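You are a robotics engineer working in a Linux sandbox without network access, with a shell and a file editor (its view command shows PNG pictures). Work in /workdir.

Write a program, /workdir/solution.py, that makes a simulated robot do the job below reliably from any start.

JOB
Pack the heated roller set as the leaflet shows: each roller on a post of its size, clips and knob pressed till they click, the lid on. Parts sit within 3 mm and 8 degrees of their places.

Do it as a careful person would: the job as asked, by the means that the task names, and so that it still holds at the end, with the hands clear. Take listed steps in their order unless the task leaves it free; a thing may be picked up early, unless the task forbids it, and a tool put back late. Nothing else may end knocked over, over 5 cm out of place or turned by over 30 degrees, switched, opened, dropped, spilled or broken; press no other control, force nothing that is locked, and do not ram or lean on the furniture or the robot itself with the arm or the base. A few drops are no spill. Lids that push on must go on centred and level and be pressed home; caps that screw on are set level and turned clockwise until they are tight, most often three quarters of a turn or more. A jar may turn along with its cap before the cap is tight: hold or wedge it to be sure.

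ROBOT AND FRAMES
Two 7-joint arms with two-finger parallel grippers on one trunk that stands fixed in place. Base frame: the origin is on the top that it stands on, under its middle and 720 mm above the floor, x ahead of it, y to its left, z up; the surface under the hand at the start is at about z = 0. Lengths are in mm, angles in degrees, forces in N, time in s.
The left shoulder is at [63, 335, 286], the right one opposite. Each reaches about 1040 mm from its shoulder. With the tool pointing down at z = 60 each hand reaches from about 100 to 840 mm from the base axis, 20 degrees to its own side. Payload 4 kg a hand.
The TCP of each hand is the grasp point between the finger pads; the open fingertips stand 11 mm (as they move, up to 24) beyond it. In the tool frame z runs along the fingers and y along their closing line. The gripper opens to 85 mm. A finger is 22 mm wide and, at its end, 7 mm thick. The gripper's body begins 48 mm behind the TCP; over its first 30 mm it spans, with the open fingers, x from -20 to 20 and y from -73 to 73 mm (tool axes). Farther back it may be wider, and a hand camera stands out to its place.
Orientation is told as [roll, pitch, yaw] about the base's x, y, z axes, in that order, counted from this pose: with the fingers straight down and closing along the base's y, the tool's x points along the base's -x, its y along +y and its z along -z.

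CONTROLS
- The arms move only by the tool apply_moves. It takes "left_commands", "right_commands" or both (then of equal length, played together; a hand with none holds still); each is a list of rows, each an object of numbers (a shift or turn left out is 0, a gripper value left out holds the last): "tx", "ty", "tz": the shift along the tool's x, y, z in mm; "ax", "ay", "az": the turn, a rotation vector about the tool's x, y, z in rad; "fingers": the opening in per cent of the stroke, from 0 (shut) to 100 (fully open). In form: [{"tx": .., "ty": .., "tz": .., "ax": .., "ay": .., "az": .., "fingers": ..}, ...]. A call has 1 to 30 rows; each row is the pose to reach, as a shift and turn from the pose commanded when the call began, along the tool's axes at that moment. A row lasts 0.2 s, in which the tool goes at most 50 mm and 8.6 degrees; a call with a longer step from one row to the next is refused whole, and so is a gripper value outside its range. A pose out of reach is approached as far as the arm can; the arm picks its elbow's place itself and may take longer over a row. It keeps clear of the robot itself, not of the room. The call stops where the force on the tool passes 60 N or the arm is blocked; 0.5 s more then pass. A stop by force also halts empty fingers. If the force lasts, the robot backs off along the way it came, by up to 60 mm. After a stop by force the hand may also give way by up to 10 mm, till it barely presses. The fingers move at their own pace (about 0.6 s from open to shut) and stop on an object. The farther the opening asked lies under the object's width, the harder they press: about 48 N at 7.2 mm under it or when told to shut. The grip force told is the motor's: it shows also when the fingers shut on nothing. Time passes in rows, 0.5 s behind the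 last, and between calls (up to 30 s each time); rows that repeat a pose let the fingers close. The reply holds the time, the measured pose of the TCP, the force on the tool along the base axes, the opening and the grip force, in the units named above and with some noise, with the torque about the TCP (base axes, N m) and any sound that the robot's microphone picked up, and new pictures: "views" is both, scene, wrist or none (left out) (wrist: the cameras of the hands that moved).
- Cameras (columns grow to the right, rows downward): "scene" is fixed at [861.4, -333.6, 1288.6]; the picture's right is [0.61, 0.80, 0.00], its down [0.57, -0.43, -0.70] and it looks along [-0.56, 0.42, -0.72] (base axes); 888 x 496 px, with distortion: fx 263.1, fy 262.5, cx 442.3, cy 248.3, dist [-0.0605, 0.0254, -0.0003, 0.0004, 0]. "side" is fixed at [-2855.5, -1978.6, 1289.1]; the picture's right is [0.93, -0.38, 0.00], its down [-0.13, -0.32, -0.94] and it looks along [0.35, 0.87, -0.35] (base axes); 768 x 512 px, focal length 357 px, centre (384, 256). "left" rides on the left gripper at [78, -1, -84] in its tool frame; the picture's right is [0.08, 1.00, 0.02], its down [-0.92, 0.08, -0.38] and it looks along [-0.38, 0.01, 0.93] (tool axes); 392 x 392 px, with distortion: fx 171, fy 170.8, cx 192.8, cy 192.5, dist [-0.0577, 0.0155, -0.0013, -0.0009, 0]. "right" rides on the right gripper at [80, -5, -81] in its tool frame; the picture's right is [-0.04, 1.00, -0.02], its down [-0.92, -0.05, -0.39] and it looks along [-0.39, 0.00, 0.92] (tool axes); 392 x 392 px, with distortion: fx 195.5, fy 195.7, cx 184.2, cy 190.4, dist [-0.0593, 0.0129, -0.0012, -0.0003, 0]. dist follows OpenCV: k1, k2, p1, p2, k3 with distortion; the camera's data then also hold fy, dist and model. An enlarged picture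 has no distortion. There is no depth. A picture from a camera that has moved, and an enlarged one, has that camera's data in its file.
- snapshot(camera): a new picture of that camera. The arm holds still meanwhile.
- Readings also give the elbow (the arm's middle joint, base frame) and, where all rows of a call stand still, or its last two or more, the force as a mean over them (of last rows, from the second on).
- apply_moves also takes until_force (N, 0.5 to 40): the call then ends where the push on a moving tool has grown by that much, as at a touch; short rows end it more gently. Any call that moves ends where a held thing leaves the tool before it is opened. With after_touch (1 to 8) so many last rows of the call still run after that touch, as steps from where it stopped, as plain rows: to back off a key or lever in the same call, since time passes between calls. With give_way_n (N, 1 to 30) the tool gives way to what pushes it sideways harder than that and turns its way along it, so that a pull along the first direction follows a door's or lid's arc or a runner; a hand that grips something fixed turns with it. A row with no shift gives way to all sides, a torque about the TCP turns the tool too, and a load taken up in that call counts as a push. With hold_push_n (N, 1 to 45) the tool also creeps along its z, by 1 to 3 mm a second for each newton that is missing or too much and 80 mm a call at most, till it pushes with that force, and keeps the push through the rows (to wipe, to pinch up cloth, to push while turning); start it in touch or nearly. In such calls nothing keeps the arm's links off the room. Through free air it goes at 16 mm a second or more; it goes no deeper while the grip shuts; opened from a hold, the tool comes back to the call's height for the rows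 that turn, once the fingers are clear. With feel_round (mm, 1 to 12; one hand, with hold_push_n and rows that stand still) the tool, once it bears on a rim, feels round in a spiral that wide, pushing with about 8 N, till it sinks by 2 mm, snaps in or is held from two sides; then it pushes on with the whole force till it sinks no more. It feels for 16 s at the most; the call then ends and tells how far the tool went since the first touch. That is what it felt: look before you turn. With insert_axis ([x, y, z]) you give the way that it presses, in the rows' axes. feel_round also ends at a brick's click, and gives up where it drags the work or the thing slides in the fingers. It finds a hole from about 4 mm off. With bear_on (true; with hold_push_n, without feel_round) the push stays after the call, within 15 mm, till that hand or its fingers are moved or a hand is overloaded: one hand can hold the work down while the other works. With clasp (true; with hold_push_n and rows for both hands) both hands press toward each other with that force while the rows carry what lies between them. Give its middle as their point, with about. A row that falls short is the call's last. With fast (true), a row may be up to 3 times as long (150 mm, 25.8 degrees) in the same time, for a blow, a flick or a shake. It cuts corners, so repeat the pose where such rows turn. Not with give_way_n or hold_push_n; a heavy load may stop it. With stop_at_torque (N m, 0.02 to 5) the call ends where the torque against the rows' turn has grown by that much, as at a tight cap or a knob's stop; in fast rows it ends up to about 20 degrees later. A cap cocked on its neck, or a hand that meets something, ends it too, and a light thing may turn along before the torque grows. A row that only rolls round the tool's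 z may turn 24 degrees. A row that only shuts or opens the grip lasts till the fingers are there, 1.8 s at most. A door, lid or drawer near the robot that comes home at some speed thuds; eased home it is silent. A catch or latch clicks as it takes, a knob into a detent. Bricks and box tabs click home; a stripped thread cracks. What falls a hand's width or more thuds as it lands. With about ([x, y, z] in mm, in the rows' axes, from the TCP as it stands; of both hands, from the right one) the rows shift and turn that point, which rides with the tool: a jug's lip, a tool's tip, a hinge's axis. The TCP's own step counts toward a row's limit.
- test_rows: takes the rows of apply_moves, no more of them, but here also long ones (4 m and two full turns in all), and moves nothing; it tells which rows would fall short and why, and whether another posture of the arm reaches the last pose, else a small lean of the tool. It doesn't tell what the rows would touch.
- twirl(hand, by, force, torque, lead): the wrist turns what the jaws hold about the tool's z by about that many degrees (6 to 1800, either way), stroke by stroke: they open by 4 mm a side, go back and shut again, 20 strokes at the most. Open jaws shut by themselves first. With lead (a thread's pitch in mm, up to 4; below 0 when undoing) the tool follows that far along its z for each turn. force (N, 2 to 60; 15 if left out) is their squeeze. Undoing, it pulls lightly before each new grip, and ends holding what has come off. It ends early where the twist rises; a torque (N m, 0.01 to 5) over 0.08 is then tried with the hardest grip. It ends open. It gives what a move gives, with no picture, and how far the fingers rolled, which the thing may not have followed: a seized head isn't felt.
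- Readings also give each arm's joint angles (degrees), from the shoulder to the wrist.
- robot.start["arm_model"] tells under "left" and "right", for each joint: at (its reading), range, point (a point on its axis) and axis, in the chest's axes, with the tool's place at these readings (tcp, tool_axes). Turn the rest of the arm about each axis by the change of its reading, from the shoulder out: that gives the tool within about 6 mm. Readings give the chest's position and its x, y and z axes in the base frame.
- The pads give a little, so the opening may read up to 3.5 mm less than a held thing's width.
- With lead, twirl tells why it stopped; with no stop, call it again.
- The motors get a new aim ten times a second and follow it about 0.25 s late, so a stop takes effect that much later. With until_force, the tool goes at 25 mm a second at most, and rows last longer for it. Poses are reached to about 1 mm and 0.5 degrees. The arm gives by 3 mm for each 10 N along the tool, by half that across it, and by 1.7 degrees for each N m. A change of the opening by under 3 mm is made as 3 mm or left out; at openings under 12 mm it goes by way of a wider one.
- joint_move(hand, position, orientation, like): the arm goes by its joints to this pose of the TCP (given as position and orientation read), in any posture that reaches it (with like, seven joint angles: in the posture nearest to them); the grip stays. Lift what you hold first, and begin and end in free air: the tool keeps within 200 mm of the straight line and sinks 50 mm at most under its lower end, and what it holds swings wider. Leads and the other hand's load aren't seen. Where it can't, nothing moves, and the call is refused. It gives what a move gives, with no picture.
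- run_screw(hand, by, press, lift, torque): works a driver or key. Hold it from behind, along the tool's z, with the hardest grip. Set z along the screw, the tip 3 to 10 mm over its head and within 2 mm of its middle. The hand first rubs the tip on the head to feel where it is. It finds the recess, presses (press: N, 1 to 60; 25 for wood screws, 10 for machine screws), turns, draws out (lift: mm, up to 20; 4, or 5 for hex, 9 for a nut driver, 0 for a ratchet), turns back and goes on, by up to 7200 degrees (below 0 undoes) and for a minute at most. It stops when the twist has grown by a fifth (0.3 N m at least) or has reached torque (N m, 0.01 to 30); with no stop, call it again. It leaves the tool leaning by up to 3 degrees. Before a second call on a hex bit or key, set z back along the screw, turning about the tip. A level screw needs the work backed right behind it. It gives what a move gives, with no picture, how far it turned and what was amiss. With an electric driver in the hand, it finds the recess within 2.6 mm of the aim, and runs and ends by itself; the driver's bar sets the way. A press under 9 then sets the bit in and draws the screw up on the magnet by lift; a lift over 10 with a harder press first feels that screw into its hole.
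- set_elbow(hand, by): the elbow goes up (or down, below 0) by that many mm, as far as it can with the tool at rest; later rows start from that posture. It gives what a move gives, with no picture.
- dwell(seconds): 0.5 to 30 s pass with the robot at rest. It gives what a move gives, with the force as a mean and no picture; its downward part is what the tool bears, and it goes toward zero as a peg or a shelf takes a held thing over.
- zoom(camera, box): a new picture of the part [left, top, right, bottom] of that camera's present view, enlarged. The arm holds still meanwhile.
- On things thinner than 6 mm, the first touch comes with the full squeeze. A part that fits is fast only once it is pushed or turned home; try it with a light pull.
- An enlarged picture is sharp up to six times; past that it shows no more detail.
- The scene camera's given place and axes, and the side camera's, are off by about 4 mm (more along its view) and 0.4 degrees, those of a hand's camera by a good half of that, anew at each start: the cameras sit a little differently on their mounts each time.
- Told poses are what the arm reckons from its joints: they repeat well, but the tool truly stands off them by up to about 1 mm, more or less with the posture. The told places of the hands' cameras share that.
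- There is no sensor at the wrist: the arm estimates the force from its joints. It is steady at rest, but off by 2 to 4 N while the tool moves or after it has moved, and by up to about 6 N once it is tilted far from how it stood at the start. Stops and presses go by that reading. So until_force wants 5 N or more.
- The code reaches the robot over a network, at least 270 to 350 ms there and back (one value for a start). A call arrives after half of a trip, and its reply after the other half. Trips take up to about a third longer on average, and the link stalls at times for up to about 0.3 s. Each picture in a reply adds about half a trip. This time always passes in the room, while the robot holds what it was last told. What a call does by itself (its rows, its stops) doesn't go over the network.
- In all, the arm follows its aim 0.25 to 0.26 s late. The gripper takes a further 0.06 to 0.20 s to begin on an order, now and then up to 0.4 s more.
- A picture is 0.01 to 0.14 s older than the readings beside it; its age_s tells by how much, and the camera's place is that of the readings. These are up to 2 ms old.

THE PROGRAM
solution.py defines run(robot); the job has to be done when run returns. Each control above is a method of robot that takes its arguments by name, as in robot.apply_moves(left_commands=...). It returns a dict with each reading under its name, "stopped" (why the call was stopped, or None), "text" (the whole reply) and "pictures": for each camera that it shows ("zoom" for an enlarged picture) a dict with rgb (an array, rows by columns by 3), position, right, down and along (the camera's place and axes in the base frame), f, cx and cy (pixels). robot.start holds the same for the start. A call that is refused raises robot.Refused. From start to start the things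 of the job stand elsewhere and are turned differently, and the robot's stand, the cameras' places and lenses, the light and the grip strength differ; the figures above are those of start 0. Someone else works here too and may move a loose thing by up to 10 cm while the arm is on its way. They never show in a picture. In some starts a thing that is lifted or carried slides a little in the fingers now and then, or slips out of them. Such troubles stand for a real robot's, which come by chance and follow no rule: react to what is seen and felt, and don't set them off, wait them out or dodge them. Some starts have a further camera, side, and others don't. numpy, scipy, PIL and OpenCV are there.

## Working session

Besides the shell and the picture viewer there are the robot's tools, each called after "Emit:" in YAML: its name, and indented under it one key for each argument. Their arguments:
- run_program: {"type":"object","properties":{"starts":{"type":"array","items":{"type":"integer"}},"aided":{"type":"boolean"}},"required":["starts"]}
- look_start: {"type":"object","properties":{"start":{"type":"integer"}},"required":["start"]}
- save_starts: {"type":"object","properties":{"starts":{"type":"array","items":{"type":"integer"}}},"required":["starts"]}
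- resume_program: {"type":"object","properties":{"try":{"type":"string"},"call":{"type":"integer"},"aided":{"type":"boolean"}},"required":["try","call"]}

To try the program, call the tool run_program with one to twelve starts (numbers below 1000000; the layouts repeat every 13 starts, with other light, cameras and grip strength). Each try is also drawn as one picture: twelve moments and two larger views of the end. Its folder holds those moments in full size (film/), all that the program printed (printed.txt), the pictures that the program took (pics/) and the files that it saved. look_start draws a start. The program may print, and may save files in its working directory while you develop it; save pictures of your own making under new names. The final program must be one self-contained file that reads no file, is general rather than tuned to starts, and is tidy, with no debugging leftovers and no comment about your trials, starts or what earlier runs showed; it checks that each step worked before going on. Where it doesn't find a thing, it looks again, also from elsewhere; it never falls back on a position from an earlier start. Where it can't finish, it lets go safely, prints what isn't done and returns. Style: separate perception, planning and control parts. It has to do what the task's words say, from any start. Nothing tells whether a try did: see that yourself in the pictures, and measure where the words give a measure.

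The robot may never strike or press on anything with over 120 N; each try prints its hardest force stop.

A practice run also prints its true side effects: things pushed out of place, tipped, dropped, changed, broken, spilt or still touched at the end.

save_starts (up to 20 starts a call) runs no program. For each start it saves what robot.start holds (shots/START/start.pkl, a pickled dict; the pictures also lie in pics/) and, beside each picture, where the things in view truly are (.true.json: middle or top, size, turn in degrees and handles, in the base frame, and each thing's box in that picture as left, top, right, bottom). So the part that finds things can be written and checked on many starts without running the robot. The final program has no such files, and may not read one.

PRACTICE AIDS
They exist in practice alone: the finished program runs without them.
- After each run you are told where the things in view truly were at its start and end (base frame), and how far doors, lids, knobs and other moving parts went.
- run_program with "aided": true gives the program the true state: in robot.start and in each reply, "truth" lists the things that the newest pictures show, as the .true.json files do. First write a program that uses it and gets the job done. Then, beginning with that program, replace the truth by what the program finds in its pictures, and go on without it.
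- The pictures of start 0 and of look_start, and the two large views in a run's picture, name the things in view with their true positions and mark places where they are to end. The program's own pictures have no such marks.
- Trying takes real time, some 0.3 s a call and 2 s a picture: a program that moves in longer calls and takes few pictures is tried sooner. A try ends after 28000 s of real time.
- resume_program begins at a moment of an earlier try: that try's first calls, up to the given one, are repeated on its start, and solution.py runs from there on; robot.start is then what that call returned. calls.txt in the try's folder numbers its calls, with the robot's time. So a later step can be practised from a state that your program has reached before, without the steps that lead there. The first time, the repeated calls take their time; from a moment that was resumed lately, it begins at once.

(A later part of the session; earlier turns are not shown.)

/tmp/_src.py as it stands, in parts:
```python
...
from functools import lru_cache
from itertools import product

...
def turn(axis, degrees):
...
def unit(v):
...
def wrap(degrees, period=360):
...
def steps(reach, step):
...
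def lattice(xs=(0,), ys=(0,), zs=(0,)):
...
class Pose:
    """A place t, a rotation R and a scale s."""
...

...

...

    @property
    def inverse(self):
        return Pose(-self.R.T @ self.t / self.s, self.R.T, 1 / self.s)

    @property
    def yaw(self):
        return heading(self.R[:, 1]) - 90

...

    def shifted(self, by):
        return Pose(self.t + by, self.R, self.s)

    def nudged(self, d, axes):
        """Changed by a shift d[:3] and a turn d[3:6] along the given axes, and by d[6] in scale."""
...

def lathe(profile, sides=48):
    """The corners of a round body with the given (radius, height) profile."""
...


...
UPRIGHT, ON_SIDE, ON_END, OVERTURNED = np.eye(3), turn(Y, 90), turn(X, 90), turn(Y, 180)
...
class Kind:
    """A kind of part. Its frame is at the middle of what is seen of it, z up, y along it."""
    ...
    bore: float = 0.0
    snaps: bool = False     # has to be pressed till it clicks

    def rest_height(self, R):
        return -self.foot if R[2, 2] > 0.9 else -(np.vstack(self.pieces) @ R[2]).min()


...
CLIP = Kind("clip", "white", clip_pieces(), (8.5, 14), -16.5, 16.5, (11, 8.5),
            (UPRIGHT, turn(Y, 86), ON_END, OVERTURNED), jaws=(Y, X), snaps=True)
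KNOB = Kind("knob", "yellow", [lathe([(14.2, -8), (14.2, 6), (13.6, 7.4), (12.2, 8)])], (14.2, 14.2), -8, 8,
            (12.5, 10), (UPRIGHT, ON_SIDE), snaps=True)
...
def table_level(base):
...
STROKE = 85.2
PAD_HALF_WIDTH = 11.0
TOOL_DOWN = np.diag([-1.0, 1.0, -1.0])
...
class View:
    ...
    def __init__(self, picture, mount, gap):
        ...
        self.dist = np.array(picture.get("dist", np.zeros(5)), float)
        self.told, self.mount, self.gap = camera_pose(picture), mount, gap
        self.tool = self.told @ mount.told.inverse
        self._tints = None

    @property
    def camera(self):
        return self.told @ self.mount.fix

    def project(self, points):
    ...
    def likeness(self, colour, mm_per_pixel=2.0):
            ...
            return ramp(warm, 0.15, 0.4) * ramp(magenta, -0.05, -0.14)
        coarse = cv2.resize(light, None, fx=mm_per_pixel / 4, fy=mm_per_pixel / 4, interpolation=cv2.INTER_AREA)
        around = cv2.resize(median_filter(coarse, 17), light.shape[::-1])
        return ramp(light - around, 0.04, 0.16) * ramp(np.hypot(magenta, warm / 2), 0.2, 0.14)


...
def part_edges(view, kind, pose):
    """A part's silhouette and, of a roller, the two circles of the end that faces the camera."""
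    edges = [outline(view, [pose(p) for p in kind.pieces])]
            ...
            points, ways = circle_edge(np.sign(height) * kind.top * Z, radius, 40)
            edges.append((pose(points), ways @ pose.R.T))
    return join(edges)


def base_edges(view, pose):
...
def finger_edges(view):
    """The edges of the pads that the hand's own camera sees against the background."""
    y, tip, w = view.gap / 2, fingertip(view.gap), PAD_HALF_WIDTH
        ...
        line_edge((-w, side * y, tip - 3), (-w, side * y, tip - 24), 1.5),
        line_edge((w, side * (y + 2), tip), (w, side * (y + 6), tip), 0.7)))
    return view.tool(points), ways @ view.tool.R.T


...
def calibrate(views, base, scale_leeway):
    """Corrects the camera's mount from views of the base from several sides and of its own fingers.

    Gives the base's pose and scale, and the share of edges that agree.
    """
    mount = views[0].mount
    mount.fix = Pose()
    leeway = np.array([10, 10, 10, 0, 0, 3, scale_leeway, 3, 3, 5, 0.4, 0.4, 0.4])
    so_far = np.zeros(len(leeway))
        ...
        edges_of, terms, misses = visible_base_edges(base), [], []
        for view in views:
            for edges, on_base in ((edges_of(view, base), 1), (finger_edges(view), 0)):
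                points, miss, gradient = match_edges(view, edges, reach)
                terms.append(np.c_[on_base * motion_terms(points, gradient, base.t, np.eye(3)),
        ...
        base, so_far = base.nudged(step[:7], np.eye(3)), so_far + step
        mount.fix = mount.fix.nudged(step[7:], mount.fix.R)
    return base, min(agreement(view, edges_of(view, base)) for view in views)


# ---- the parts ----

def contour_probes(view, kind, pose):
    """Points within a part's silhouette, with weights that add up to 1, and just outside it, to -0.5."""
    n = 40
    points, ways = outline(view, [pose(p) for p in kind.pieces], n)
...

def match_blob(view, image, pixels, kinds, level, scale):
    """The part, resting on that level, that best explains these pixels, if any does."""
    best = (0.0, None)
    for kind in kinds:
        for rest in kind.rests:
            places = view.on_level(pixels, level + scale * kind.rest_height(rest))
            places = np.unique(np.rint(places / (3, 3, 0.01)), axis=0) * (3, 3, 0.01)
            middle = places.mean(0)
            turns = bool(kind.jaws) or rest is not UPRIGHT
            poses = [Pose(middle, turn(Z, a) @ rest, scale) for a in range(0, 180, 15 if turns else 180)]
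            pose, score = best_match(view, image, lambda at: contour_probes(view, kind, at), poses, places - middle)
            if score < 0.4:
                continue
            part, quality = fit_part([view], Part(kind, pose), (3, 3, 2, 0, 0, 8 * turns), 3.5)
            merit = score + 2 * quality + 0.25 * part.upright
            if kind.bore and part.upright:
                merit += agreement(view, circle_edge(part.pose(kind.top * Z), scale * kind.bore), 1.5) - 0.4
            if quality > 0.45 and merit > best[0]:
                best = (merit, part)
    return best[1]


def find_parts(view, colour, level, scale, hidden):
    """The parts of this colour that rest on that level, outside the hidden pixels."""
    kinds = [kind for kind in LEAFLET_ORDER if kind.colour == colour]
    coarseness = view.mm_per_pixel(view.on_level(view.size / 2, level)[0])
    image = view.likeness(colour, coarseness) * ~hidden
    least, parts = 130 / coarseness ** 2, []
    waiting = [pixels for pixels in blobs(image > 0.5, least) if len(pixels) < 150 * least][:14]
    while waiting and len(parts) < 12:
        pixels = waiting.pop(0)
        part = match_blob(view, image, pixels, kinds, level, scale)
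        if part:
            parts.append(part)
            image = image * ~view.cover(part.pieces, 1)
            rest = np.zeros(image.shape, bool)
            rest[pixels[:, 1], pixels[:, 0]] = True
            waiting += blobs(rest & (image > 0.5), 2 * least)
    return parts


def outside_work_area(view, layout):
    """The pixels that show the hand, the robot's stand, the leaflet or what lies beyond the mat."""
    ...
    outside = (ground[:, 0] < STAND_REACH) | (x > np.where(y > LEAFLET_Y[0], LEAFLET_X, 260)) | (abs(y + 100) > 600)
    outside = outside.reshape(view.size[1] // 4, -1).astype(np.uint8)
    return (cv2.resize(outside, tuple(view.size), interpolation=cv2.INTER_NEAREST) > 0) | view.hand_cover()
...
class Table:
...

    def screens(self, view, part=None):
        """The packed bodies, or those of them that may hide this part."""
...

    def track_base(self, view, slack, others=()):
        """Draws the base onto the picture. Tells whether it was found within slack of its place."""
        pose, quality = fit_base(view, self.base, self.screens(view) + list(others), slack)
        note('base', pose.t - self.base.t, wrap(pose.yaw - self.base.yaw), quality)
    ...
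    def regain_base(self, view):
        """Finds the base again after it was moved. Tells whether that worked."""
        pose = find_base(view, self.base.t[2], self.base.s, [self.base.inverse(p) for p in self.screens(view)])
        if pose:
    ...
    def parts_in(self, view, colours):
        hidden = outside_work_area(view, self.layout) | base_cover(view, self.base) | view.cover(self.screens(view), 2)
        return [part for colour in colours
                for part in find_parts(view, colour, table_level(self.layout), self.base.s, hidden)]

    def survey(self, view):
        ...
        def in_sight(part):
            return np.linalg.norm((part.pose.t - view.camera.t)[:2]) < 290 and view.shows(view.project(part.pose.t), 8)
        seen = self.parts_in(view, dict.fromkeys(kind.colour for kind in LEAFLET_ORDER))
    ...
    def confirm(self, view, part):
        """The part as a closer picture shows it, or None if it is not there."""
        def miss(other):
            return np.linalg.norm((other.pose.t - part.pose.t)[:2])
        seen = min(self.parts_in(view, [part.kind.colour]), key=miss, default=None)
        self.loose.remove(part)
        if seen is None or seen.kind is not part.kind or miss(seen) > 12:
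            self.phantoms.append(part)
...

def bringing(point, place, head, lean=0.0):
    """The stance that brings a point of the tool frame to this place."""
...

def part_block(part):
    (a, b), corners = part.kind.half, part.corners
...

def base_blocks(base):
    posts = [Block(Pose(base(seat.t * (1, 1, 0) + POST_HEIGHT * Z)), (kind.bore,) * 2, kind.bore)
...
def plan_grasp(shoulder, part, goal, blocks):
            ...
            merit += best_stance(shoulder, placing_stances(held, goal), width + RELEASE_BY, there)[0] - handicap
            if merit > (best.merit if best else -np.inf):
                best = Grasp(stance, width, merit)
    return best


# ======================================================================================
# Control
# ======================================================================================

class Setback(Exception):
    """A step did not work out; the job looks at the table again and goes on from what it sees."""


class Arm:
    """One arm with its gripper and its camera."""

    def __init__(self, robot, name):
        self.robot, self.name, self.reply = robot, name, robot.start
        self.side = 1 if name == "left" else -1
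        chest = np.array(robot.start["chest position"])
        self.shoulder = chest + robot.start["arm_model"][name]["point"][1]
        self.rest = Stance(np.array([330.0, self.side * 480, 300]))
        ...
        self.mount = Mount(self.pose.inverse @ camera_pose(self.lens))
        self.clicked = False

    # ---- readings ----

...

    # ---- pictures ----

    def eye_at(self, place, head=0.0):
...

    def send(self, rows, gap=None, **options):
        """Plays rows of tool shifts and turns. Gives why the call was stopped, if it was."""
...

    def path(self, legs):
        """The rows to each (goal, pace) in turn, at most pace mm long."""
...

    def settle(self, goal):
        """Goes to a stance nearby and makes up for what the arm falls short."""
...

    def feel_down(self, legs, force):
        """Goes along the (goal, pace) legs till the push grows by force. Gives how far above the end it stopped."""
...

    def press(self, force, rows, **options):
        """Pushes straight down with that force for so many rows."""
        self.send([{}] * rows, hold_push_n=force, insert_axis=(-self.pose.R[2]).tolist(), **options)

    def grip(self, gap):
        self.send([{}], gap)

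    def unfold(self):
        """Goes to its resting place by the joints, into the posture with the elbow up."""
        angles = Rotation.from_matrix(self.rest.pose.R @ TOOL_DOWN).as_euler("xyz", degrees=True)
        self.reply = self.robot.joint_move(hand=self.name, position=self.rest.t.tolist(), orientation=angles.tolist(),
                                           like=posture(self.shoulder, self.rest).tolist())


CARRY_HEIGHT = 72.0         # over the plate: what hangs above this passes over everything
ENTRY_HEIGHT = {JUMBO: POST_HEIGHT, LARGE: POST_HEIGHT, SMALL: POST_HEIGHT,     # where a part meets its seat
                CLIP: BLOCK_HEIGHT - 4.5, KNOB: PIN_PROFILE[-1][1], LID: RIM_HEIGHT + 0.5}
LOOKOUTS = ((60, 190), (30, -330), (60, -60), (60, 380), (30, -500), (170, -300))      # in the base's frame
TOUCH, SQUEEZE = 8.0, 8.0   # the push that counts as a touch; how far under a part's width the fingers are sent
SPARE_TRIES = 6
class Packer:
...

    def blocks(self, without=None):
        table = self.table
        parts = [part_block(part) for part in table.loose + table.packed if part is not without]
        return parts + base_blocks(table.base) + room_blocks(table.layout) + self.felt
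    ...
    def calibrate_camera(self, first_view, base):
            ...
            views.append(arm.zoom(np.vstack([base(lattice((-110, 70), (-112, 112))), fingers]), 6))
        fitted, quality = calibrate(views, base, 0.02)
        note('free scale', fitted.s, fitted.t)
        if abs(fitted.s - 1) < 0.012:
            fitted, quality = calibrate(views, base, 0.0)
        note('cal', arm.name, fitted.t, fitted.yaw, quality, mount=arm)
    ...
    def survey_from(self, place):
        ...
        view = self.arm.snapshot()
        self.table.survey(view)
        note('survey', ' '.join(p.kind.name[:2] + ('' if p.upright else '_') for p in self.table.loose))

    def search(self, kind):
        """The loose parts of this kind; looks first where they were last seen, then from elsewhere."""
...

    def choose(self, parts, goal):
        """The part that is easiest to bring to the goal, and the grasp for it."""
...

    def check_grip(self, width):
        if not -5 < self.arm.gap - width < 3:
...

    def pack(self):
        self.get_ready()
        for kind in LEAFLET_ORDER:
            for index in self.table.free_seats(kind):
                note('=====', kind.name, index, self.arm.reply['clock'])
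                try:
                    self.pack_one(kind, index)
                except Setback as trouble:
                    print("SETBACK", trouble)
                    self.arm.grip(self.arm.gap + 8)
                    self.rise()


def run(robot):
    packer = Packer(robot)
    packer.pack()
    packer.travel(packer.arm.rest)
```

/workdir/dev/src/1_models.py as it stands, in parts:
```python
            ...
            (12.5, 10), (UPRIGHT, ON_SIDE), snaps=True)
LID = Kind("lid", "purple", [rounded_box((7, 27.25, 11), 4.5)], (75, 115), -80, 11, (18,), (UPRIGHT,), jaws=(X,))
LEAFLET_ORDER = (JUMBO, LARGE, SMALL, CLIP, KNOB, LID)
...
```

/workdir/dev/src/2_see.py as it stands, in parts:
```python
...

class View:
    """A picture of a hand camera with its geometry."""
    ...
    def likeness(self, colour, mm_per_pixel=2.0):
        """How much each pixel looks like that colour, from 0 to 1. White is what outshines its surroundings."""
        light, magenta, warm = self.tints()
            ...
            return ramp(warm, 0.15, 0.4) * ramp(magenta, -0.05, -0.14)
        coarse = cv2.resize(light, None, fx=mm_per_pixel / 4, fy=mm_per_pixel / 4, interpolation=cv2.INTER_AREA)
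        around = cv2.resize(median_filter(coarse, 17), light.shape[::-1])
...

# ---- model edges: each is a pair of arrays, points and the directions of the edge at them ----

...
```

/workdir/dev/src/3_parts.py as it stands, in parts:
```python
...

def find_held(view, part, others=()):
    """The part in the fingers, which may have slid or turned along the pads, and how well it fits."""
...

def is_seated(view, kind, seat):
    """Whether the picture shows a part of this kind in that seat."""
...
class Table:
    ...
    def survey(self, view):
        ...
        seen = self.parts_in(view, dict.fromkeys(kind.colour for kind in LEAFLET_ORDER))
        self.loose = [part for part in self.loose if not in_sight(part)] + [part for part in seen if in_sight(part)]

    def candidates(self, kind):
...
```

```bash
cd /workdir && cat > dev/ed.py <<'EOF'
import glob
def ed(n,*pairs):
    p=glob.glob('/workdir/dev/src/%d_*.py'%n)[0];s=open(p).read()
    for a,b in zip(pairs[::2],pairs[1::2]):
        if isinstance(a,tuple):
            i=s.index(a[0]);j=s.index(a[1],i+1) if a[1] else len(s);s=s[:i]+b+s[j:]
        else:
            assert s.count(a)==1,(s.count(a),a);s=s.replace(a,b)
    open(p,'w').write(s)
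EOF
cd dev && python - <<'EOF'
from ed import ed
ed(1,'''    snaps: bool = False     # has to be pressed till it clicks
''','''    snaps: bool = False     # has to be pressed till it clicks
    creases: tuple = ()     # edges within its outline that show from above, each by its two ends
''',
'''jaws=(Y, X), snaps=True)''','''jaws=(Y, X), snaps=True,
            creases=tuple(((x, -10, 16.4), (x, 10, 16.4)) for x in (-8.55, -6.1, 6.1, 8.55)))''')
ed(2,'''            edges.append((pose(points), ways @ pose.R.T))
    return join(edges)''','''            edges.append((pose(points), ways @ pose.R.T))
    if height > kind.top + 15 and view.mm_per_pixel(pose.t) < 0.5:
        edges += [line_edge(*pose(ends), 1.5) for ends in kind.creases]
    return join(edges)''',
'''"""A part's silhouette and, of a roller, the two circles of the end that faces the camera."""''','''"""A part's silhouette, its creases and, of a roller, the two circles of the end that faces the camera."""''',
'line_edge((w, side * (y + 2), tip), (w, side * (y + 6), tip), 0.7)))','line_edge((w, side * (y + 2), tip - PAD_LENGTH), (w, side * (y + 6), tip - PAD_LENGTH), 0.7)))',
'''"""The edges of the pads that the hand's own camera sees against the background."""''','''"""The edges of the pads that the hand's own camera sees best."""''',
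'''        around = cv2.resize(median_filter(coarse, 17), light.shape[::-1])
''','''        around = np.maximum(*(cv2.resize(median_filter(coarse[::k, ::k], 13), light.shape[::-1]) for k in (1, 3)))
''','fx=mm_per_pixel / 4, fy=mm_per_pixel / 4','fx=mm_per_pixel / 5, fy=mm_per_pixel / 5',
'''        self._tints = None

    @property
    def camera(self):
        return self.told @ self.mount.fix
''','''        self.camera = self.told @ mount.fix
        self._tints = None
''',
'''    mount.fix = Pose()
''','''    fix = Pose()
''','''        for view in views:
            for edges, on_base''','''        for view in views:
            view.camera = view.told @ fix
            for edges, on_base''',
'''        mount.fix = mount.fix.nudged(step[7:], mount.fix.R)
''','''        fix = fix.nudged(step[7:], fix.R)
''','''    return base, min(agreement''','''    return fix, base, min(agreement''','    mount = views[0].mount\n','',
'self.told, self.mount, self.gap = camera_pose(picture), mount, gap','self.told, self.gap = camera_pose(picture), gap',
'''"""Corrects the camera's mount from views of the base from several sides and of its own fingers.

    Gives the base's pose and scale, and the share of edges that agree.''','''"""Finds how a camera sits on its mount, from views of its own fingers and of the base from several sides.

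    Gives the camera's correction, the base's pose and scale, and the share of edges that agree.''')
ed(1,'PAD_HALF_WIDTH = 11.0','PAD_HALF_WIDTH, PAD_LENGTH = 11.0, 37.5')
ed(3,('def match_blob','def outside_work_area'),'''def match_blob(view, image, pixels, kinds, level, scale):
    """The part, resting on that level, that best explains these pixels, if any does; with its merit."""
    hull = cv2.convexHull(pixels.astype(np.int32))[:, 0]
    best = (0.0, None)
    for kind, rest in sorted(((k, r) for k in kinds for r in k.rests), key=lambda way: way[1] is not UPRIGHT):
        if rest is not UPRIGHT and best[0] > 2.6:
            break
        rim = view.on_level(hull, level + scale * kind.rest_height(rest))
        middle, reach = (rim.max(0) + rim.min(0)) / 2, np.minimum(np.ptp(rim, axis=0) / 2, 90)
        turns = bool(kind.jaws) or rest is not UPRIGHT
        poses = [Pose(middle, turn(Z, a) @ rest, scale) for a in range(0, 180, 15 if turns else 180)]
        pose, score = best_match(view, image, lambda at: contour_probes(view, kind, at), poses,
                                 lattice(steps(reach[0], 3), steps(reach[1], 3)))
        if score < 0.5:
            continue
        part, quality = fit_part([view], Part(kind, pose), (3, 3, 2, 0, 0, 8 * turns), 3.5)
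        merit = score + 2 * quality + 0.25 * part.upright
        if kind.bore and part.upright:
            merit += agreement(view, circle_edge(part.pose(kind.top * Z), scale * kind.bore), 1.5) - 0.4
        if quality > (0.45 if kind.bore else 0.6) and merit > best[0]:
            best = (merit, part)
    return best


def find_parts(view, colour, level, scale, hidden):
    """The parts of this colour that rest on that level, outside the hidden pixels; the surest first."""
    kinds = [kind for kind in LEAFLET_ORDER if kind.colour == colour]
    coarseness = view.mm_per_pixel(view.on_level(view.size / 2, level)[0])
    image = view.likeness(colour, coarseness) * ~hidden
    least, found = 130 / coarseness ** 2, []
    waiting = [pixels for pixels in blobs(image > 0.5, least) if len(pixels) < (25 if CLIP in kinds else 150) * least]
    for pixels in islice(waiting, 16):
        merit, part = match_blob(view, image, pixels, kinds, level, scale)
        if part:
            found.append((merit, part))
            image = image * ~view.cover(part.pieces, 1)
            remains = np.zeros(image.shape, bool)
            remains[pixels[:, 1], pixels[:, 0]] = True
            waiting += blobs(remains & (image > 0.5), 2 * least)
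    return [part for _, part in sorted(found, key=lambda entry: -entry[0])]


''',
'''    outside = outside.reshape(''','''    outside |= np.linalg.norm((ground - view.camera.t)[:, :2], axis=1) > 1.25 * SURVEY_RADIUS
    outside = outside.reshape(''',
'''# ---- the parts ----
''','''# ---- the parts ----

SURVEY_RADIUS = 280     # how far from under the camera parts are looked for

''',
'''        return [part for colour in colours
                for part in find_parts(view, colour, table_level(self.layout), self.base.s, hidden)]
''','''        parts = []
        for colour in colours:
            hidden |= view.cover([piece for part in parts for piece in part.pieces], 2)
            parts += find_parts(view, colour, table_level(self.layout), self.base.s, hidden)
        return parts
''','''            return np.linalg.norm((part.pose.t - view.camera.t)[:2]) < 290 and view.shows(view.project(part.pose.t), 8)''',
'''            return apart(part.pose, view.camera) < SURVEY_RADIUS and view.shows(view.project(part.pose.t), 8)''',
('    def screens','    def track_base'),'''    @property
    def load(self):
        """The convex bodies of all that is packed."""
        return [piece for part in self.packed for piece in part.pieces]

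''','self.screens(view) + list','self.load + list','for p in self.screens(view)]','for p in self.load]','view.cover(self.screens(view), 2)','view.cover(self.load, 2)',
'''        def miss(other):
            return np.linalg.norm((other.pose.t - part.pose.t)[:2])
        seen = min(self.parts_in(view, [part.kind.colour]), key=miss, default=None)''','''        seen = min(self.parts_in(view, [part.kind.colour]), key=lambda p: apart(p.pose, part.pose), default=None)''',
'miss(seen) > 12','apart(seen.pose, part.pose) > 12')
ed(1,'from itertools import product','from itertools import islice, product','''def lathe(''','''def apart(a, b):
    """The level distance between two poses."""
    return np.hypot(*(a.t - b.t)[:2])


def lathe(''')
ed(4,('def part_block','def base_blocks'),'''def part_blocks(part):
    (a, b), corners = part.kind.half, part.corners
    if part.pose.tilt < 3 and not part.kind.jaws:
        return [box_block(part.pose, (-a, a), (-b, b), part.kind.top, a)]
    middle, size, yaw = cv2.minAreaRect(corners[:, :2].astype(np.float32))
    block = Block(Pose(np.r_[middle, corners[:, 2].max()], turn(Z, yaw)), (size[0] / 2, size[1] / 2))
    return [block, box_block(part.pose, (-a, a), (-b, b), LID_ROOF)] if part.kind is LID else [block]


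def ridge_block(layout, knob):
    """The low ridge that the clips come on. It runs along the mat and ends just short of the knob."""
    return box_block(Pose(np.r_[knob.t[:2], table_level(layout)], layout.R), (-11, 11), (21, 45), 20)


''',
'''            if merit > (best.merit if best else -np.inf):
                best = Grasp(stance, width, merit)
    return best
''','''            if merit > (best.merit if best else -np.inf):
                best = Grasp(stance, width, merit)
    return best


def free_spot(layout, part, blocks, shun=None):
    """The nearest place on the mat where the part can stand with room round it, and well off the shunned one."""
    standing = Pose(np.r_[part.pose.t[:2], table_level(layout) - part.pose.s * part.kind.foot], layout.R, part.pose.s)
    a, b = part.kind.half
    footprint = lattice(np.linspace(-a, a, int(a / 5) + 2), np.linspace(-b, b, int(b / 5) + 2), (part.kind.foot + 2,))
    blocks = [block for block in blocks if block.pose.t[2] > table_level(layout) + 2]
    wanted = 20 if part.kind is LID else 60

    def merit(spot):
        points = spot(footprint)
        room = room_round(points, blocks, wanted)
        off = min(np.hypot(*(points - shun.t)[:, :2].T).min(), 90) if shun else 0
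        return 3 * room + off - 0.15 * apart(spot, standing) - 1000 * (room < 8)
    places = layout(lattice(np.arange(-40, 121, 20), np.arange(-440, 301, 20)))
    return max((replace(standing, t=np.r_[place[:2], standing.t[2]]) for place in places), key=merit)
''')
ed(5,'''        self.clicked = False

''','''        self.aim = self.pose        # the pose last commanded, which rows count from
        self.clicked = False

''',('    def send(','    def path('),'''    def send(self, steps_, gap=None, **options):
        """Plays rows, each a pose relative to the aim. Gives why the call was stopped, if it was."""
        rows = [dict(zip(("tx", "ty", "tz", "ax", "ay", "az"), np.r_[step.t, np.radians(step.rotation)].tolist()))
                for step in steps_]
        if gap is not None:
            rows = [{**row, "fingers": float(np.clip(100 * gap / STROKE, 0, 100))} for row in rows]
        self.reply = self.robot.apply_moves(**{f"{self.name}_commands": rows}, **options)
        self.clicked |= any(sound in str(self.reply.get("heard")) for sound in ("snap", "click"))
        aim = self.aim @ steps_[-1]
        off = aim.inverse @ self.pose
        if self.reply["stopped"] or np.linalg.norm(off.t) > 2 or np.linalg.norm(off.rotation) > 1.5:
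            self.aim = self.pose
        else:
            self.aim = aim.nudged(0.25 * np.r_[off.t, off.rotation], aim.R)
        return self.reply["stopped"]

    def follow(self, path, gap=None, **options):
        """Runs through these stances, one a row. Gives why it was stopped, if it was."""
        for first in range(0, len(path), 30):
            stopped = self.send([self.aim.inverse @ stance.pose for stance in path[first:first + 30]], gap, **options)
            if stopped:
                return stopped
            if "out of reach" in self.reply["text"]:
                raise Setback(f"the {self.name} hand fell short of its aim")
        return None

'''.replace('steps_','poses'),('    def settle','    def feel_down'),'',
('    def press','    def unfold'),'''    def press(self, force, rows, **options):
        """Pushes straight down with that force for so many rows. The push stays."""
        self.send([Pose()] * rows, hold_push_n=force, insert_axis=(-self.pose.R[2]).tolist(), **options)

    def ease_off(self, free):
        """Takes the push back to what the force read in free air."""
        for _ in range(6):
            push = self.push - free
            note('ease', push, self.pose.t)
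            if push < 4:
                break
            self.send([Pose(share * 0.4 * push * self.pose.R[2]) for share in (0.5, 1)])
        self.aim = self.pose

    def grip(self, gap):
        self.send([Pose()], gap)

''','''like=posture(self.shoulder, self.rest).tolist())
''','''like=posture(self.shoulder, self.rest).tolist())
        self.aim = self.rest.pose
''','''    # ---- pictures ----
''','''    @property
    def push(self):
        return self.reading("contact_force")[2]

    # ---- pictures ----
''')
ed(1,'''    def shifted(self, by):''','''    @property
    def rotation(self):
        return Rotation.from_matrix(self.R).as_rotvec(degrees=True)

    def shifted(self, by):''')
ed(6,'parts = [part_block(part) for part in table.loose + table.packed if part is not without]','parts = [block for part in table.loose + table.packed if part not in without for block in part_blocks(part)]',
'def blocks(self, without=None):','def blocks(self, *without):',
'''        fitted, quality = calibrate(views, base, 0.02)''','''        arm.mount.fix, fitted, quality = calibrate(views, base, 0.02)''',
'''            fitted, quality = calibrate(views, base, 0.0)''','''            arm.mount.fix, fitted, quality = calibrate(views, base, 0.0)''',
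'''        self.table.survey(view)
''','''        self.table.survey(view)
        if not self.felt:
            self.felt += [ridge_block(self.table.layout, knob.pose) for knob in self.table.candidates(KNOB) if knob.pose.t[1] < 0]
''',
('    def choose','    def check_grip'),'''    def easiest(self, parts, goal, *ignored):
        """The part that is easiest to bring to the goal and the grasp for it, or None twice."""
        plans = [(part, plan_grasp(self.arm.shoulder, part, goal, self.blocks(part, *ignored)))
                 for part in parts if part.upright]
        return max((plan for plan in plans if plan[1]), key=lambda plan: plan[1].merit, default=(None, None))

    def take(self, part, goal):
        """Grasps the part so that it can be set down at the goal. Gives it in the tool frame, and its width."""
        arm = self.arm
        part, first_view = self.look_closer(part)
        _, grasp = self.easiest([part], goal)
        if grasp is None:
            raise Setback(f"there is no room to grasp the {part.kind.name}")
        stance = grasp.stance
        self.travel(stance.shifted((part.kind.depths[0] + 14) * Z), min(STROKE, grasp.width + 35))
        views = [first_view, arm.zoom(part.corners, 12)]
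        seen, quality = fit_part(views, part, (3, 3, 4, 0, 0, 4 * bool(part.kind.jaws)), 3.0)
        note('take', part.kind.name, seen.pose.t, seen.pose.t - part.pose.t, seen.pose.yaw, quality, 'grasp', stance.head, stance.lean, grasp.merit, truth=seen)
        if quality < 0.45:
            raise Setback(f"the {part.kind.name} has moved")
        stance = replace(stance.shifted(seen.pose.t - part.pose.t), head=stance.head + wrap(seen.pose.yaw - part.pose.yaw))
        arm.move(stance.shifted((part.kind.depths[0] + 7) * Z), gap=grasp.width + OPEN_BY, pace=3.0)
        if arm.feel_down([(stance, 4.0)], TOUCH) > 2.5:
            raise Setback(f"the fingers met something beside the {part.kind.name}")
        arm.grip(grasp.width - SQUEEZE)
        note('gripped', arm.gap - grasp.width, arm.reading('grasp_force'), arm.reading('contact_force'))
        self.table.loose.remove(part)
        held = arm.pose.inverse @ seen.pose
        self.check_grip(grasp.width)
        return Part(part.kind, replace(held, t=held.t * (1, 0, 1))), grasp.width

''',
('    def bring','    def pack(self'),'''    def carry(self, held, width, goal):
        """Lifts the held part and carries it to high over the goal. Gives it as it sits in the fingers there."""
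        arm, stance = self.arm, self.aim(held, goal)
        high = self.table.base.t[2] + CARRY_HEIGHT + stance.t[2] - goal(held.kind.foot * Z)[2]
        lifted = arm.stance.at_height(high)
        arm.move(arm.stance.shifted(8 * Z), lifted, lifted, stance.at_height(high), pace=25.0)
        self.check_grip(width)
        return self.look_at_held(held)

    def bring(self, held, width, index):
        """Brings the held part to just over its seat. Gives the stance that seats it."""
        arm, table, kind = self.arm, self.table, held.kind
        held = self.carry(held, width, table.seat(kind, index))
        around = table.seat(kind, index)(kind.foot * Z) + lattice((-70, 70), (-70, 70), (20,))
        if not table.track_base(arm.zoom(around, 0), 1.5, [arm.pose(p) for p in held.pieces]):
            note('BASE NOT TRACKED')
        stance = self.aim(held, table.seat(kind, index), arm.stance.head)
        arm.move(stance.shifted((ENTRY_HEIGHT[kind] + 6) * Z), pace=15.0)
        self.check_grip(width)
        held = self.look_at_held(held)
        note('place', stance.head, stance.lean, table.seat(kind, index).t, kind is LID and arm.snapshot() and '')
        return self.aim(held, table.seat(kind, index), stance.head)

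    def insert(self, kind, stance):
        """Lowers the held part into its seat, and presses it home if it snaps."""
        arm, entry, free = self.arm, ENTRY_HEIGHT[kind], self.arm.push
        arm.clicked = False
        heights = ((entry + 3, 1.5), (max(entry - 5, 3), 2.0), (3, 5.0), (-1, 1.5))
        short = arm.feel_down([(stance.shifted(z * Z), pace) for z, pace in heights], 10.0)
        if kind.snaps:
            for force in (25, 35, 45):
                arm.press(force, 6)
                note('pressed', force, arm.clicked, arm.pose.t - stance.t, arm.reading('contact_force'))
                if arm.clicked:
                    break
        elif short > 3:
            arm.press(12, 5, feel_round=4)
            note('felt round', arm.pose.t - stance.t, arm.reading('contact_force'))
        arm.ease_off(free)

    def set_aside(self, part, shun):
        """Stands a part on a free spot of the mat."""
        spot = free_spot(self.table.layout, part, self.blocks(part), shun)
        note('aside', part.kind.name, part.pose.t, spot.t)
        held, width = self.take(part, spot)
        stance = self.aim(self.carry(held, width, spot), spot, self.arm.stance.head)
        note('', part.kind is LID and self.arm.snapshot() and '')
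        self.arm.move(stance.shifted(12 * Z), pace=20.0)
        free = self.arm.push
        self.arm.feel_down([(stance.shifted(-1 * Z), 2.0)], TOUCH)
        self.arm.ease_off(free)
        self.let_go(width)
        self.table.loose.append(Part(part.kind, spot))

    def let_go(self, width):
        self.arm.grip(width + RELEASE_BY)
        self.rise()

    def clear_the_way(self, parts, goal):
        """Sets aside the loose part that keeps the hand from these."""
        for part in parts:
            for other in sorted(self.table.loose, key=lambda other: apart(other.pose, part.pose))[1:6]:
                if self.easiest([part], goal, other)[0]:
                    return self.set_aside(other, part.pose)
        raise Setback(f"no {parts[0].kind.name} can be grasped")

    def pack_one(self, kind, index):
        seat, parts = self.table.seat(kind, index), self.search(kind)
        part, _ = self.easiest(parts, seat)
        if part is None:
            return self.clear_the_way(parts, seat)
        held, width = self.take(part, seat)
        self.insert(kind, self.bring(held, width, index))
        self.let_go(width)
        self.check_seat(kind, index)

''',
('    def pack(self','def run'),'''    def pack(self):
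        self.get_ready()
        for kind in LEAFLET_ORDER:
            for _ in range(len(SEATS[kind]) + 2):
                if not self.table.free_seats(kind):
                    break
                index = self.table.free_seats(kind)[0]
                note('=====', kind.name, index, self.arm.reply['clock'])
                try:
                    self.pack_one(kind, index)
                except Setback as trouble:
                    print("SETBACK", trouble)
                    self.arm.grip(self.arm.gap + 8)
                    self.rise()


''','TOUCH, SQUEEZE = 8.0, 8.0 ','TOUCH, SQUEEZE = 8.0, 10.0')
EOF
cd .. && cat > dev/t12.py <<'EOF'
exec(open('/workdir/dev/d.py').read())
L,V,M=load('009_start11')
for vs in((4,6,8,10),(13,15,17,19)):
  for sl in(0.02,0):
    f,b,q=calibrate([V[i] for i in vs],find_base(V[vs[0]],36),sl);print(f.t,f.rotation,b.t,b.s,q)
T=Table(Pose(np.array([301.88,132.34,46.07]),turn(Z,-1.716)))
for i in (21,23,27,31,37,41,43,67,69,73,83,137,146,148,175,177,234,259,264,266):
    t0=time.time()
    v=V[i];P=T.parts_in(v,['pink','teal','yellow','white','purple']);print(i,' '.join(p.kind.name[:2]+'_'*int(not p.upright) for p in P),'%.1f'%(time.time()-t0))
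for i in (159,162,188,191,217,243):
    v=V[i];TT=[t for t in L[i][2]['truth'] if 'clip' in t['name']];t=min(TT,key=lambda t:np.linalg.norm(t['centre']-v.tool.t))
    p=Part(CLIP,Pose(np.array(t['centre']),turn(Z,v.tool.yaw)))
    q,qq=find_held(v,p);print(q.pose.t-p.pose.t,q.pose.tilt,t['tilt'],qq)
P=T.parts_in(V[259],['yellow','purple']);k,l=P;sh=np.array([63,-335,286.])
B=base_blocks(T.base)+room_blocks(T.base)+[ridge_block(T.base,k.pose)]
t0=time.time();s=free_spot(T.base,l,B+part_blocks(k),k.pose);print(k.pose.t,l.pose.t,s.t,time.time()-t0)
print(plan_grasp(sh,k,T.seat(KNOB,0),B+part_blocks(Part(LID,s))))
for run in('007_start11','007_start2','007_start12'):
    L,V,M=load(run)
    for s,zs,sv in((4,(6,8,10),12),(15,(17,19,21),23)):
        f,b,q=calibrate([V[i] for i in zs]+[V[s]],find_base(V[s],42),0);v=V[sv];v.camera=v.told@f
        print(b.t,q,' '.join(p.kind.name[:2]+'_'*int(not p.upright) for p in Table(b).parts_in(v,['pink','teal','yellow','white','purple'])))
EOF
python dev/t12.py
```

```text
[ 0.07 -1.6   2.26] [-0.09 -0.03 -0.09] [302.59 132.42  46.99] 0.9983310083416214 0.7921348314606742
[ 0.05 -1.58  2.24] [-0.07 -0.02 -0.1 ] [302.61 132.43  46.61] 0.999999998655795 0.7983193277310925
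[ 0.32  0.28 -4.22] [ 0.38 -0.06 -0.04] [301.91 132.38  45.78] 1.001314773299735 0.8016304347826086
[ 0.34  0.25 -4.2 ] [ 0.36 -0.07 -0.04] [301.88 132.38  46.11] 0.9999999997079191 0.8043478260869565
21 ju ju ju ju la la la la sm sm sm sm cl_ 0.8
23 ju sm 0.4
27 ju ju ju ju la la la la sm sm sm sm cl 0.8
31 ju ju ju ju la la la la sm sm sm sm 0.8
37 ju ju ju ju la la la la sm sm sm sm cl_ 0.8
41 ju ju ju ju la la la la sm sm sm sm cl_ 0.9
43 la sm 0.3
67 ju ju ju ju la la la sm sm sm sm 0.8
69 la 0.5
73 ju ju ju ju la la la sm sm sm sm cl 0.9
83 ju ju ju ju la la la sm sm sm sm cl 0.8
137 sm 0.3
146 kn 0.2
148 cl 0.2
175 kn cl li 0.2
177 cl 0.1
234 cl 0.1
259 kn 0.2
264 ju ju ju ju la la la sm sm 0.7
266 ju ju la la sm sm 0.8
[0.49 0.14 0.15] 0.1218956728025843 0 0.8803418803418803
[-1.46  0.09 -3.86] 9.960699710787088 5 0.808
[-0.43  0.53 -0.3 ] 0.023602760635358416 0 0.9734513274336283
[2.35 0.14 2.31] 1.8623293241699763 1 0.868421052631579
[-5.04  0.04 -4.66] 3.6027465825009255 1 0.7153846153846154
[-5.63 -0.08 -4.18] 3.3659739120370995 1 0.7480314960629921Traceback (most recent call last):
  File "/workdir/dev/t12.py", line 14, in <module>
    P=T.parts_in(V[259],['yellow','purple']);k,l=P;sh=np.array([63,-335,286.])
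                                             ^^^
ValueError: not enough values to unpack (expected 2, got 1)
```

```bash
cd /workdir && cat > dev/t13.py <<'EOF'
exec(open('/workdir/dev/d.py').read())
L,V,M=load('009_start11')
T=Table(Pose(np.array([301.88,132.34,46.07]),turn(Z,-1.716)))
ims=[]
for i in (146,21):
    v=V[i];h=outside_work_area(v,T.base)|base_cover(v,T.base);ims.append(draw(v,[],1.3))
    for c in('white','purple'):
        im=v.likeness(c,2.0);ims.append(cv2.resize(np.dstack([im*255,im*255,np.maximum(im*255,h*100)]).astype(np.uint8)[::-1,::-1],None,fx=1.3,fy=1.3))
    if i==146:
        for p in ([367,-277,101],[367,-257,101],[367,-297,101],[400,-277,79],[330,-277,79],[250,-225,40]): print([round(float(v.lookup(m,np.array(p))),2) for m in v.tints()])
sheet(ims,3)
EOF
python dev/t13.py
```

```text
[-0.2, 0.2, 0.12]
[-0.31, 0.23, 0.14]
[-0.09, 0.15, 0.09]
[0.06, 0.04, 0.0]
[0.01, 0.03, -0.0]
[-0.15, -0.0, 0.06]
```

View /tmp/m.png

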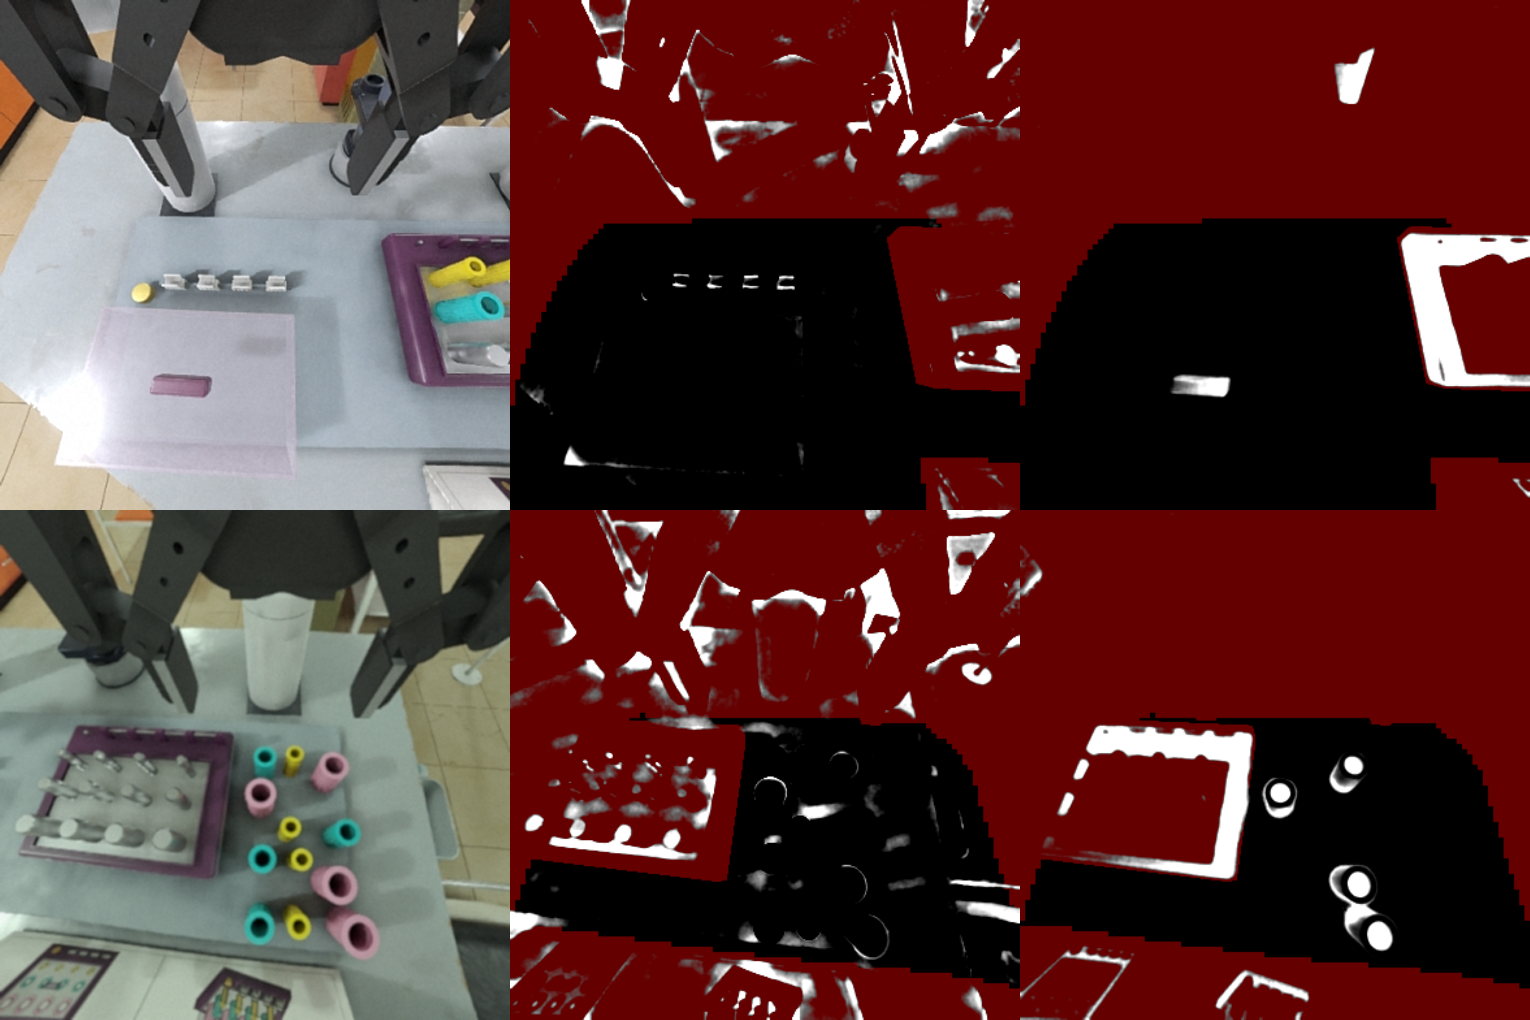

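```bash
cd /workdir/dev && python - <<'EOF'
from ed import ed
ed(1,'Kind("lid", "purple"','Kind("lid", "plum"')
ed(2,('        coarse = cv2.resize(light','# ---- model edges'),'''        if colour == "plum":
            return ramp(contrast(magenta - 0.3 * light, mm_per_pixel), 0.05, 0.13) * ramp(magenta, 0.03, 0.09)
        return ramp(contrast(light + warm / 2, mm_per_pixel), 0.04, 0.16) * ramp(np.hypot(magenta, warm / 2), 0.22, 0.16)


''','''        """How much each pixel looks like that colour, from 0 to 1. White is what outshines its surroundings."""''',
'''        """How much each pixel looks like that colour, from 0 to 1. Plum and white go by their surroundings."""''',
'''class View:''','''def contrast(image, mm_per_pixel):
    """By how much each pixel exceeds the median of the 65 mm round it."""
    coarse = cv2.resize(image, None, fx=mm_per_pixel / 5, fy=mm_per_pixel / 5, interpolation=cv2.INTER_AREA)
    return image - cv2.resize(median_filter(coarse, 13), image.shape[::-1])


class View:''',
)
ed(3,('def find_held','def is_seated'),'''def edge_search(view, kind, poses, shifts, blur):
    """For each pose, the shift that lays most of the part's edges on the picture's; the best first."""
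    smooth = cv2.GaussianBlur(view.rgb, (0, 0), blur)
    slopes = np.stack(np.gradient(smooth, axis=(1, 0)), -1) * blur
    slopes = np.take_along_axis(slopes, np.linalg.norm(slopes, axis=3).argmax(2)[..., None, None], 2)[:, :, 0]
    hidden = view.hand_cover()
    slopes *= ~hidden[..., None] / (np.linalg.norm(slopes, axis=2, keepdims=True) + 4)
    found = []
    for pose in poses:
        points, ways = part_edges(view, kind, pose)
        along = unit(view.project(points + 0.1 * ways) - view.project(points))
        at = np.clip(np.rint(view.project(points + shifts[:, None])), 0, view.size - 1).astype(int)
        met = slopes[at[..., 1], at[..., 0]]
        scores = (abs(met[..., 0] * along[:, 1] - met[..., 1] * along[:, 0]) - abs((met * along).sum(2))).mean(1)
        found.append((scores.max(), pose.shifted(shifts[scores.argmax()])))
    return [pose for _, pose in sorted(found, key=lambda entry: -entry[0])]


def find_held(view, part):
    """The part in the fingers, which may have slid or turned along the pads, and how well it fits."""
    axes = view.tool.R

    def fit(pose):
        return fit_part([view], Part(part.kind, pose), (1, 0.3, 1, 0.2, 1, 0.3), 1.0, axes=axes)

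    def merit(found):
        change = part.pose.inverse @ found[0].pose
        return found[1] - min(0.15, 0.02 * (np.linalg.norm(change.t) + np.linalg.norm(change.rotation)))
    best = fit(part.pose)
    for reach, step in ((4, 0.6), (15, 1.3)):
        if best[1] > 0.78:
            break
        poses = [replace(part.pose, R=turn(axes[:, 1], a) @ part.pose.R) for a in steps(2 * reach, 2.5 * step)]
        shifts = lattice(steps(reach, step), (0,), steps(reach, step) + reach / 3) @ axes.T
        guesses = edge_search(view, part.kind, poses, shifts, max(1.0, 0.4 * step / view.mm_per_pixel(part.pose.t)))
        best = max([best] + [fit(guess) for guess in guesses[:3]], key=merit)
    return best


''','''            hidden |= view.cover([piece for part in parts for piece in part.pieces], 2)
''','''            hidden |= view.cover([piece for part in parts for piece in part.pieces], 2)
            if colour == CLIP.colour:       # lit patches between the rollers' shadows would pass for clips
                shadows = [part.pose.t + lathe([(75, -30)], 16) for part in parts if part.kind.bore]
                parts += find_parts(view, colour, level, self.base.s, hidden | view.cover(shadows))
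            else:
                parts += find_parts(view, colour, level, self.base.s, hidden)
''','''            parts += find_parts(view, colour, table_level(self.layout), self.base.s, hidden)
''','','''        parts = []
        for colour in colours''','''        parts, level = [], table_level(self.layout)
        for colour in colours''',
'''        self.loose = [part for part in self.loose if not in_sight(part)] + [part for part in seen if in_sight(part)]
''','''        parts = [part for part in seen if in_sight(part)] + [part for part in self.loose if not in_sight(part)]
        lids = [part for part in parts + self.loose if part.kind is LID]      # glare may hide it for a while
        self.loose = [part for part in parts if part.kind is not LID] + lids[:1]
''')
EOF
cd ..; sed -i 's/purple/plum/g' dev/t12.py; python dev/t12.py | tail -n +5
```

```text
21 ju ju ju ju la la la la sm sm sm sm 0.7
23 ju sm 0.1
27 ju ju ju ju la la la la sm sm sm sm 0.6
31 ju ju ju ju la la la la sm sm sm sm 0.7
37 ju ju ju ju la la la la sm sm sm sm 0.6
41 ju ju ju ju la la la la sm sm sm sm 0.7
43 la sm 0.2
67 ju ju ju ju la la la sm sm sm sm 0.7
69 la 0.1
73 ju ju ju ju la la la sm sm sm sm 0.6
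83 ju ju ju ju la la la sm sm sm sm 0.6
137 sm 0.1
146 kn cl cl cl cl 0.4
148 cl 0.2
175 kn cl cl cl li 0.3
177 cl 0.1
234 cl 0.1
259 kn cl_ 0.3
264 ju ju ju ju la la la sm sm 0.7
266 ju ju la la sm sm 0.2
[0.48 0.14 0.15] 0.121935769385907 0 0.8803418803418803
[0.15 0.21 0.33] 5.12337487514821 5 0.9572649572649573
[-0.43  0.53 -0.3 ] 0.025921915226348534 0 0.9734513274336283
[ 0.16 -0.    0.17] 0.2955857214269903 1 0.8938053097345132
[0.22 0.27 0.33] 0.4915936666801966 1 0.8842975206611571
[-0.34  0.1   0.71] 0.34740314403668904 1 0.9416666666666667Traceback (most recent call last):
  File "/workdir/dev/t12.py", line 14, in <module>
    P=T.parts_in(V[259],['yellow','plum']);k,l=P;sh=np.array([63,-335,286.])
                                           ^^^
ValueError: not enough values to unpack (expected 2, got 1)
```

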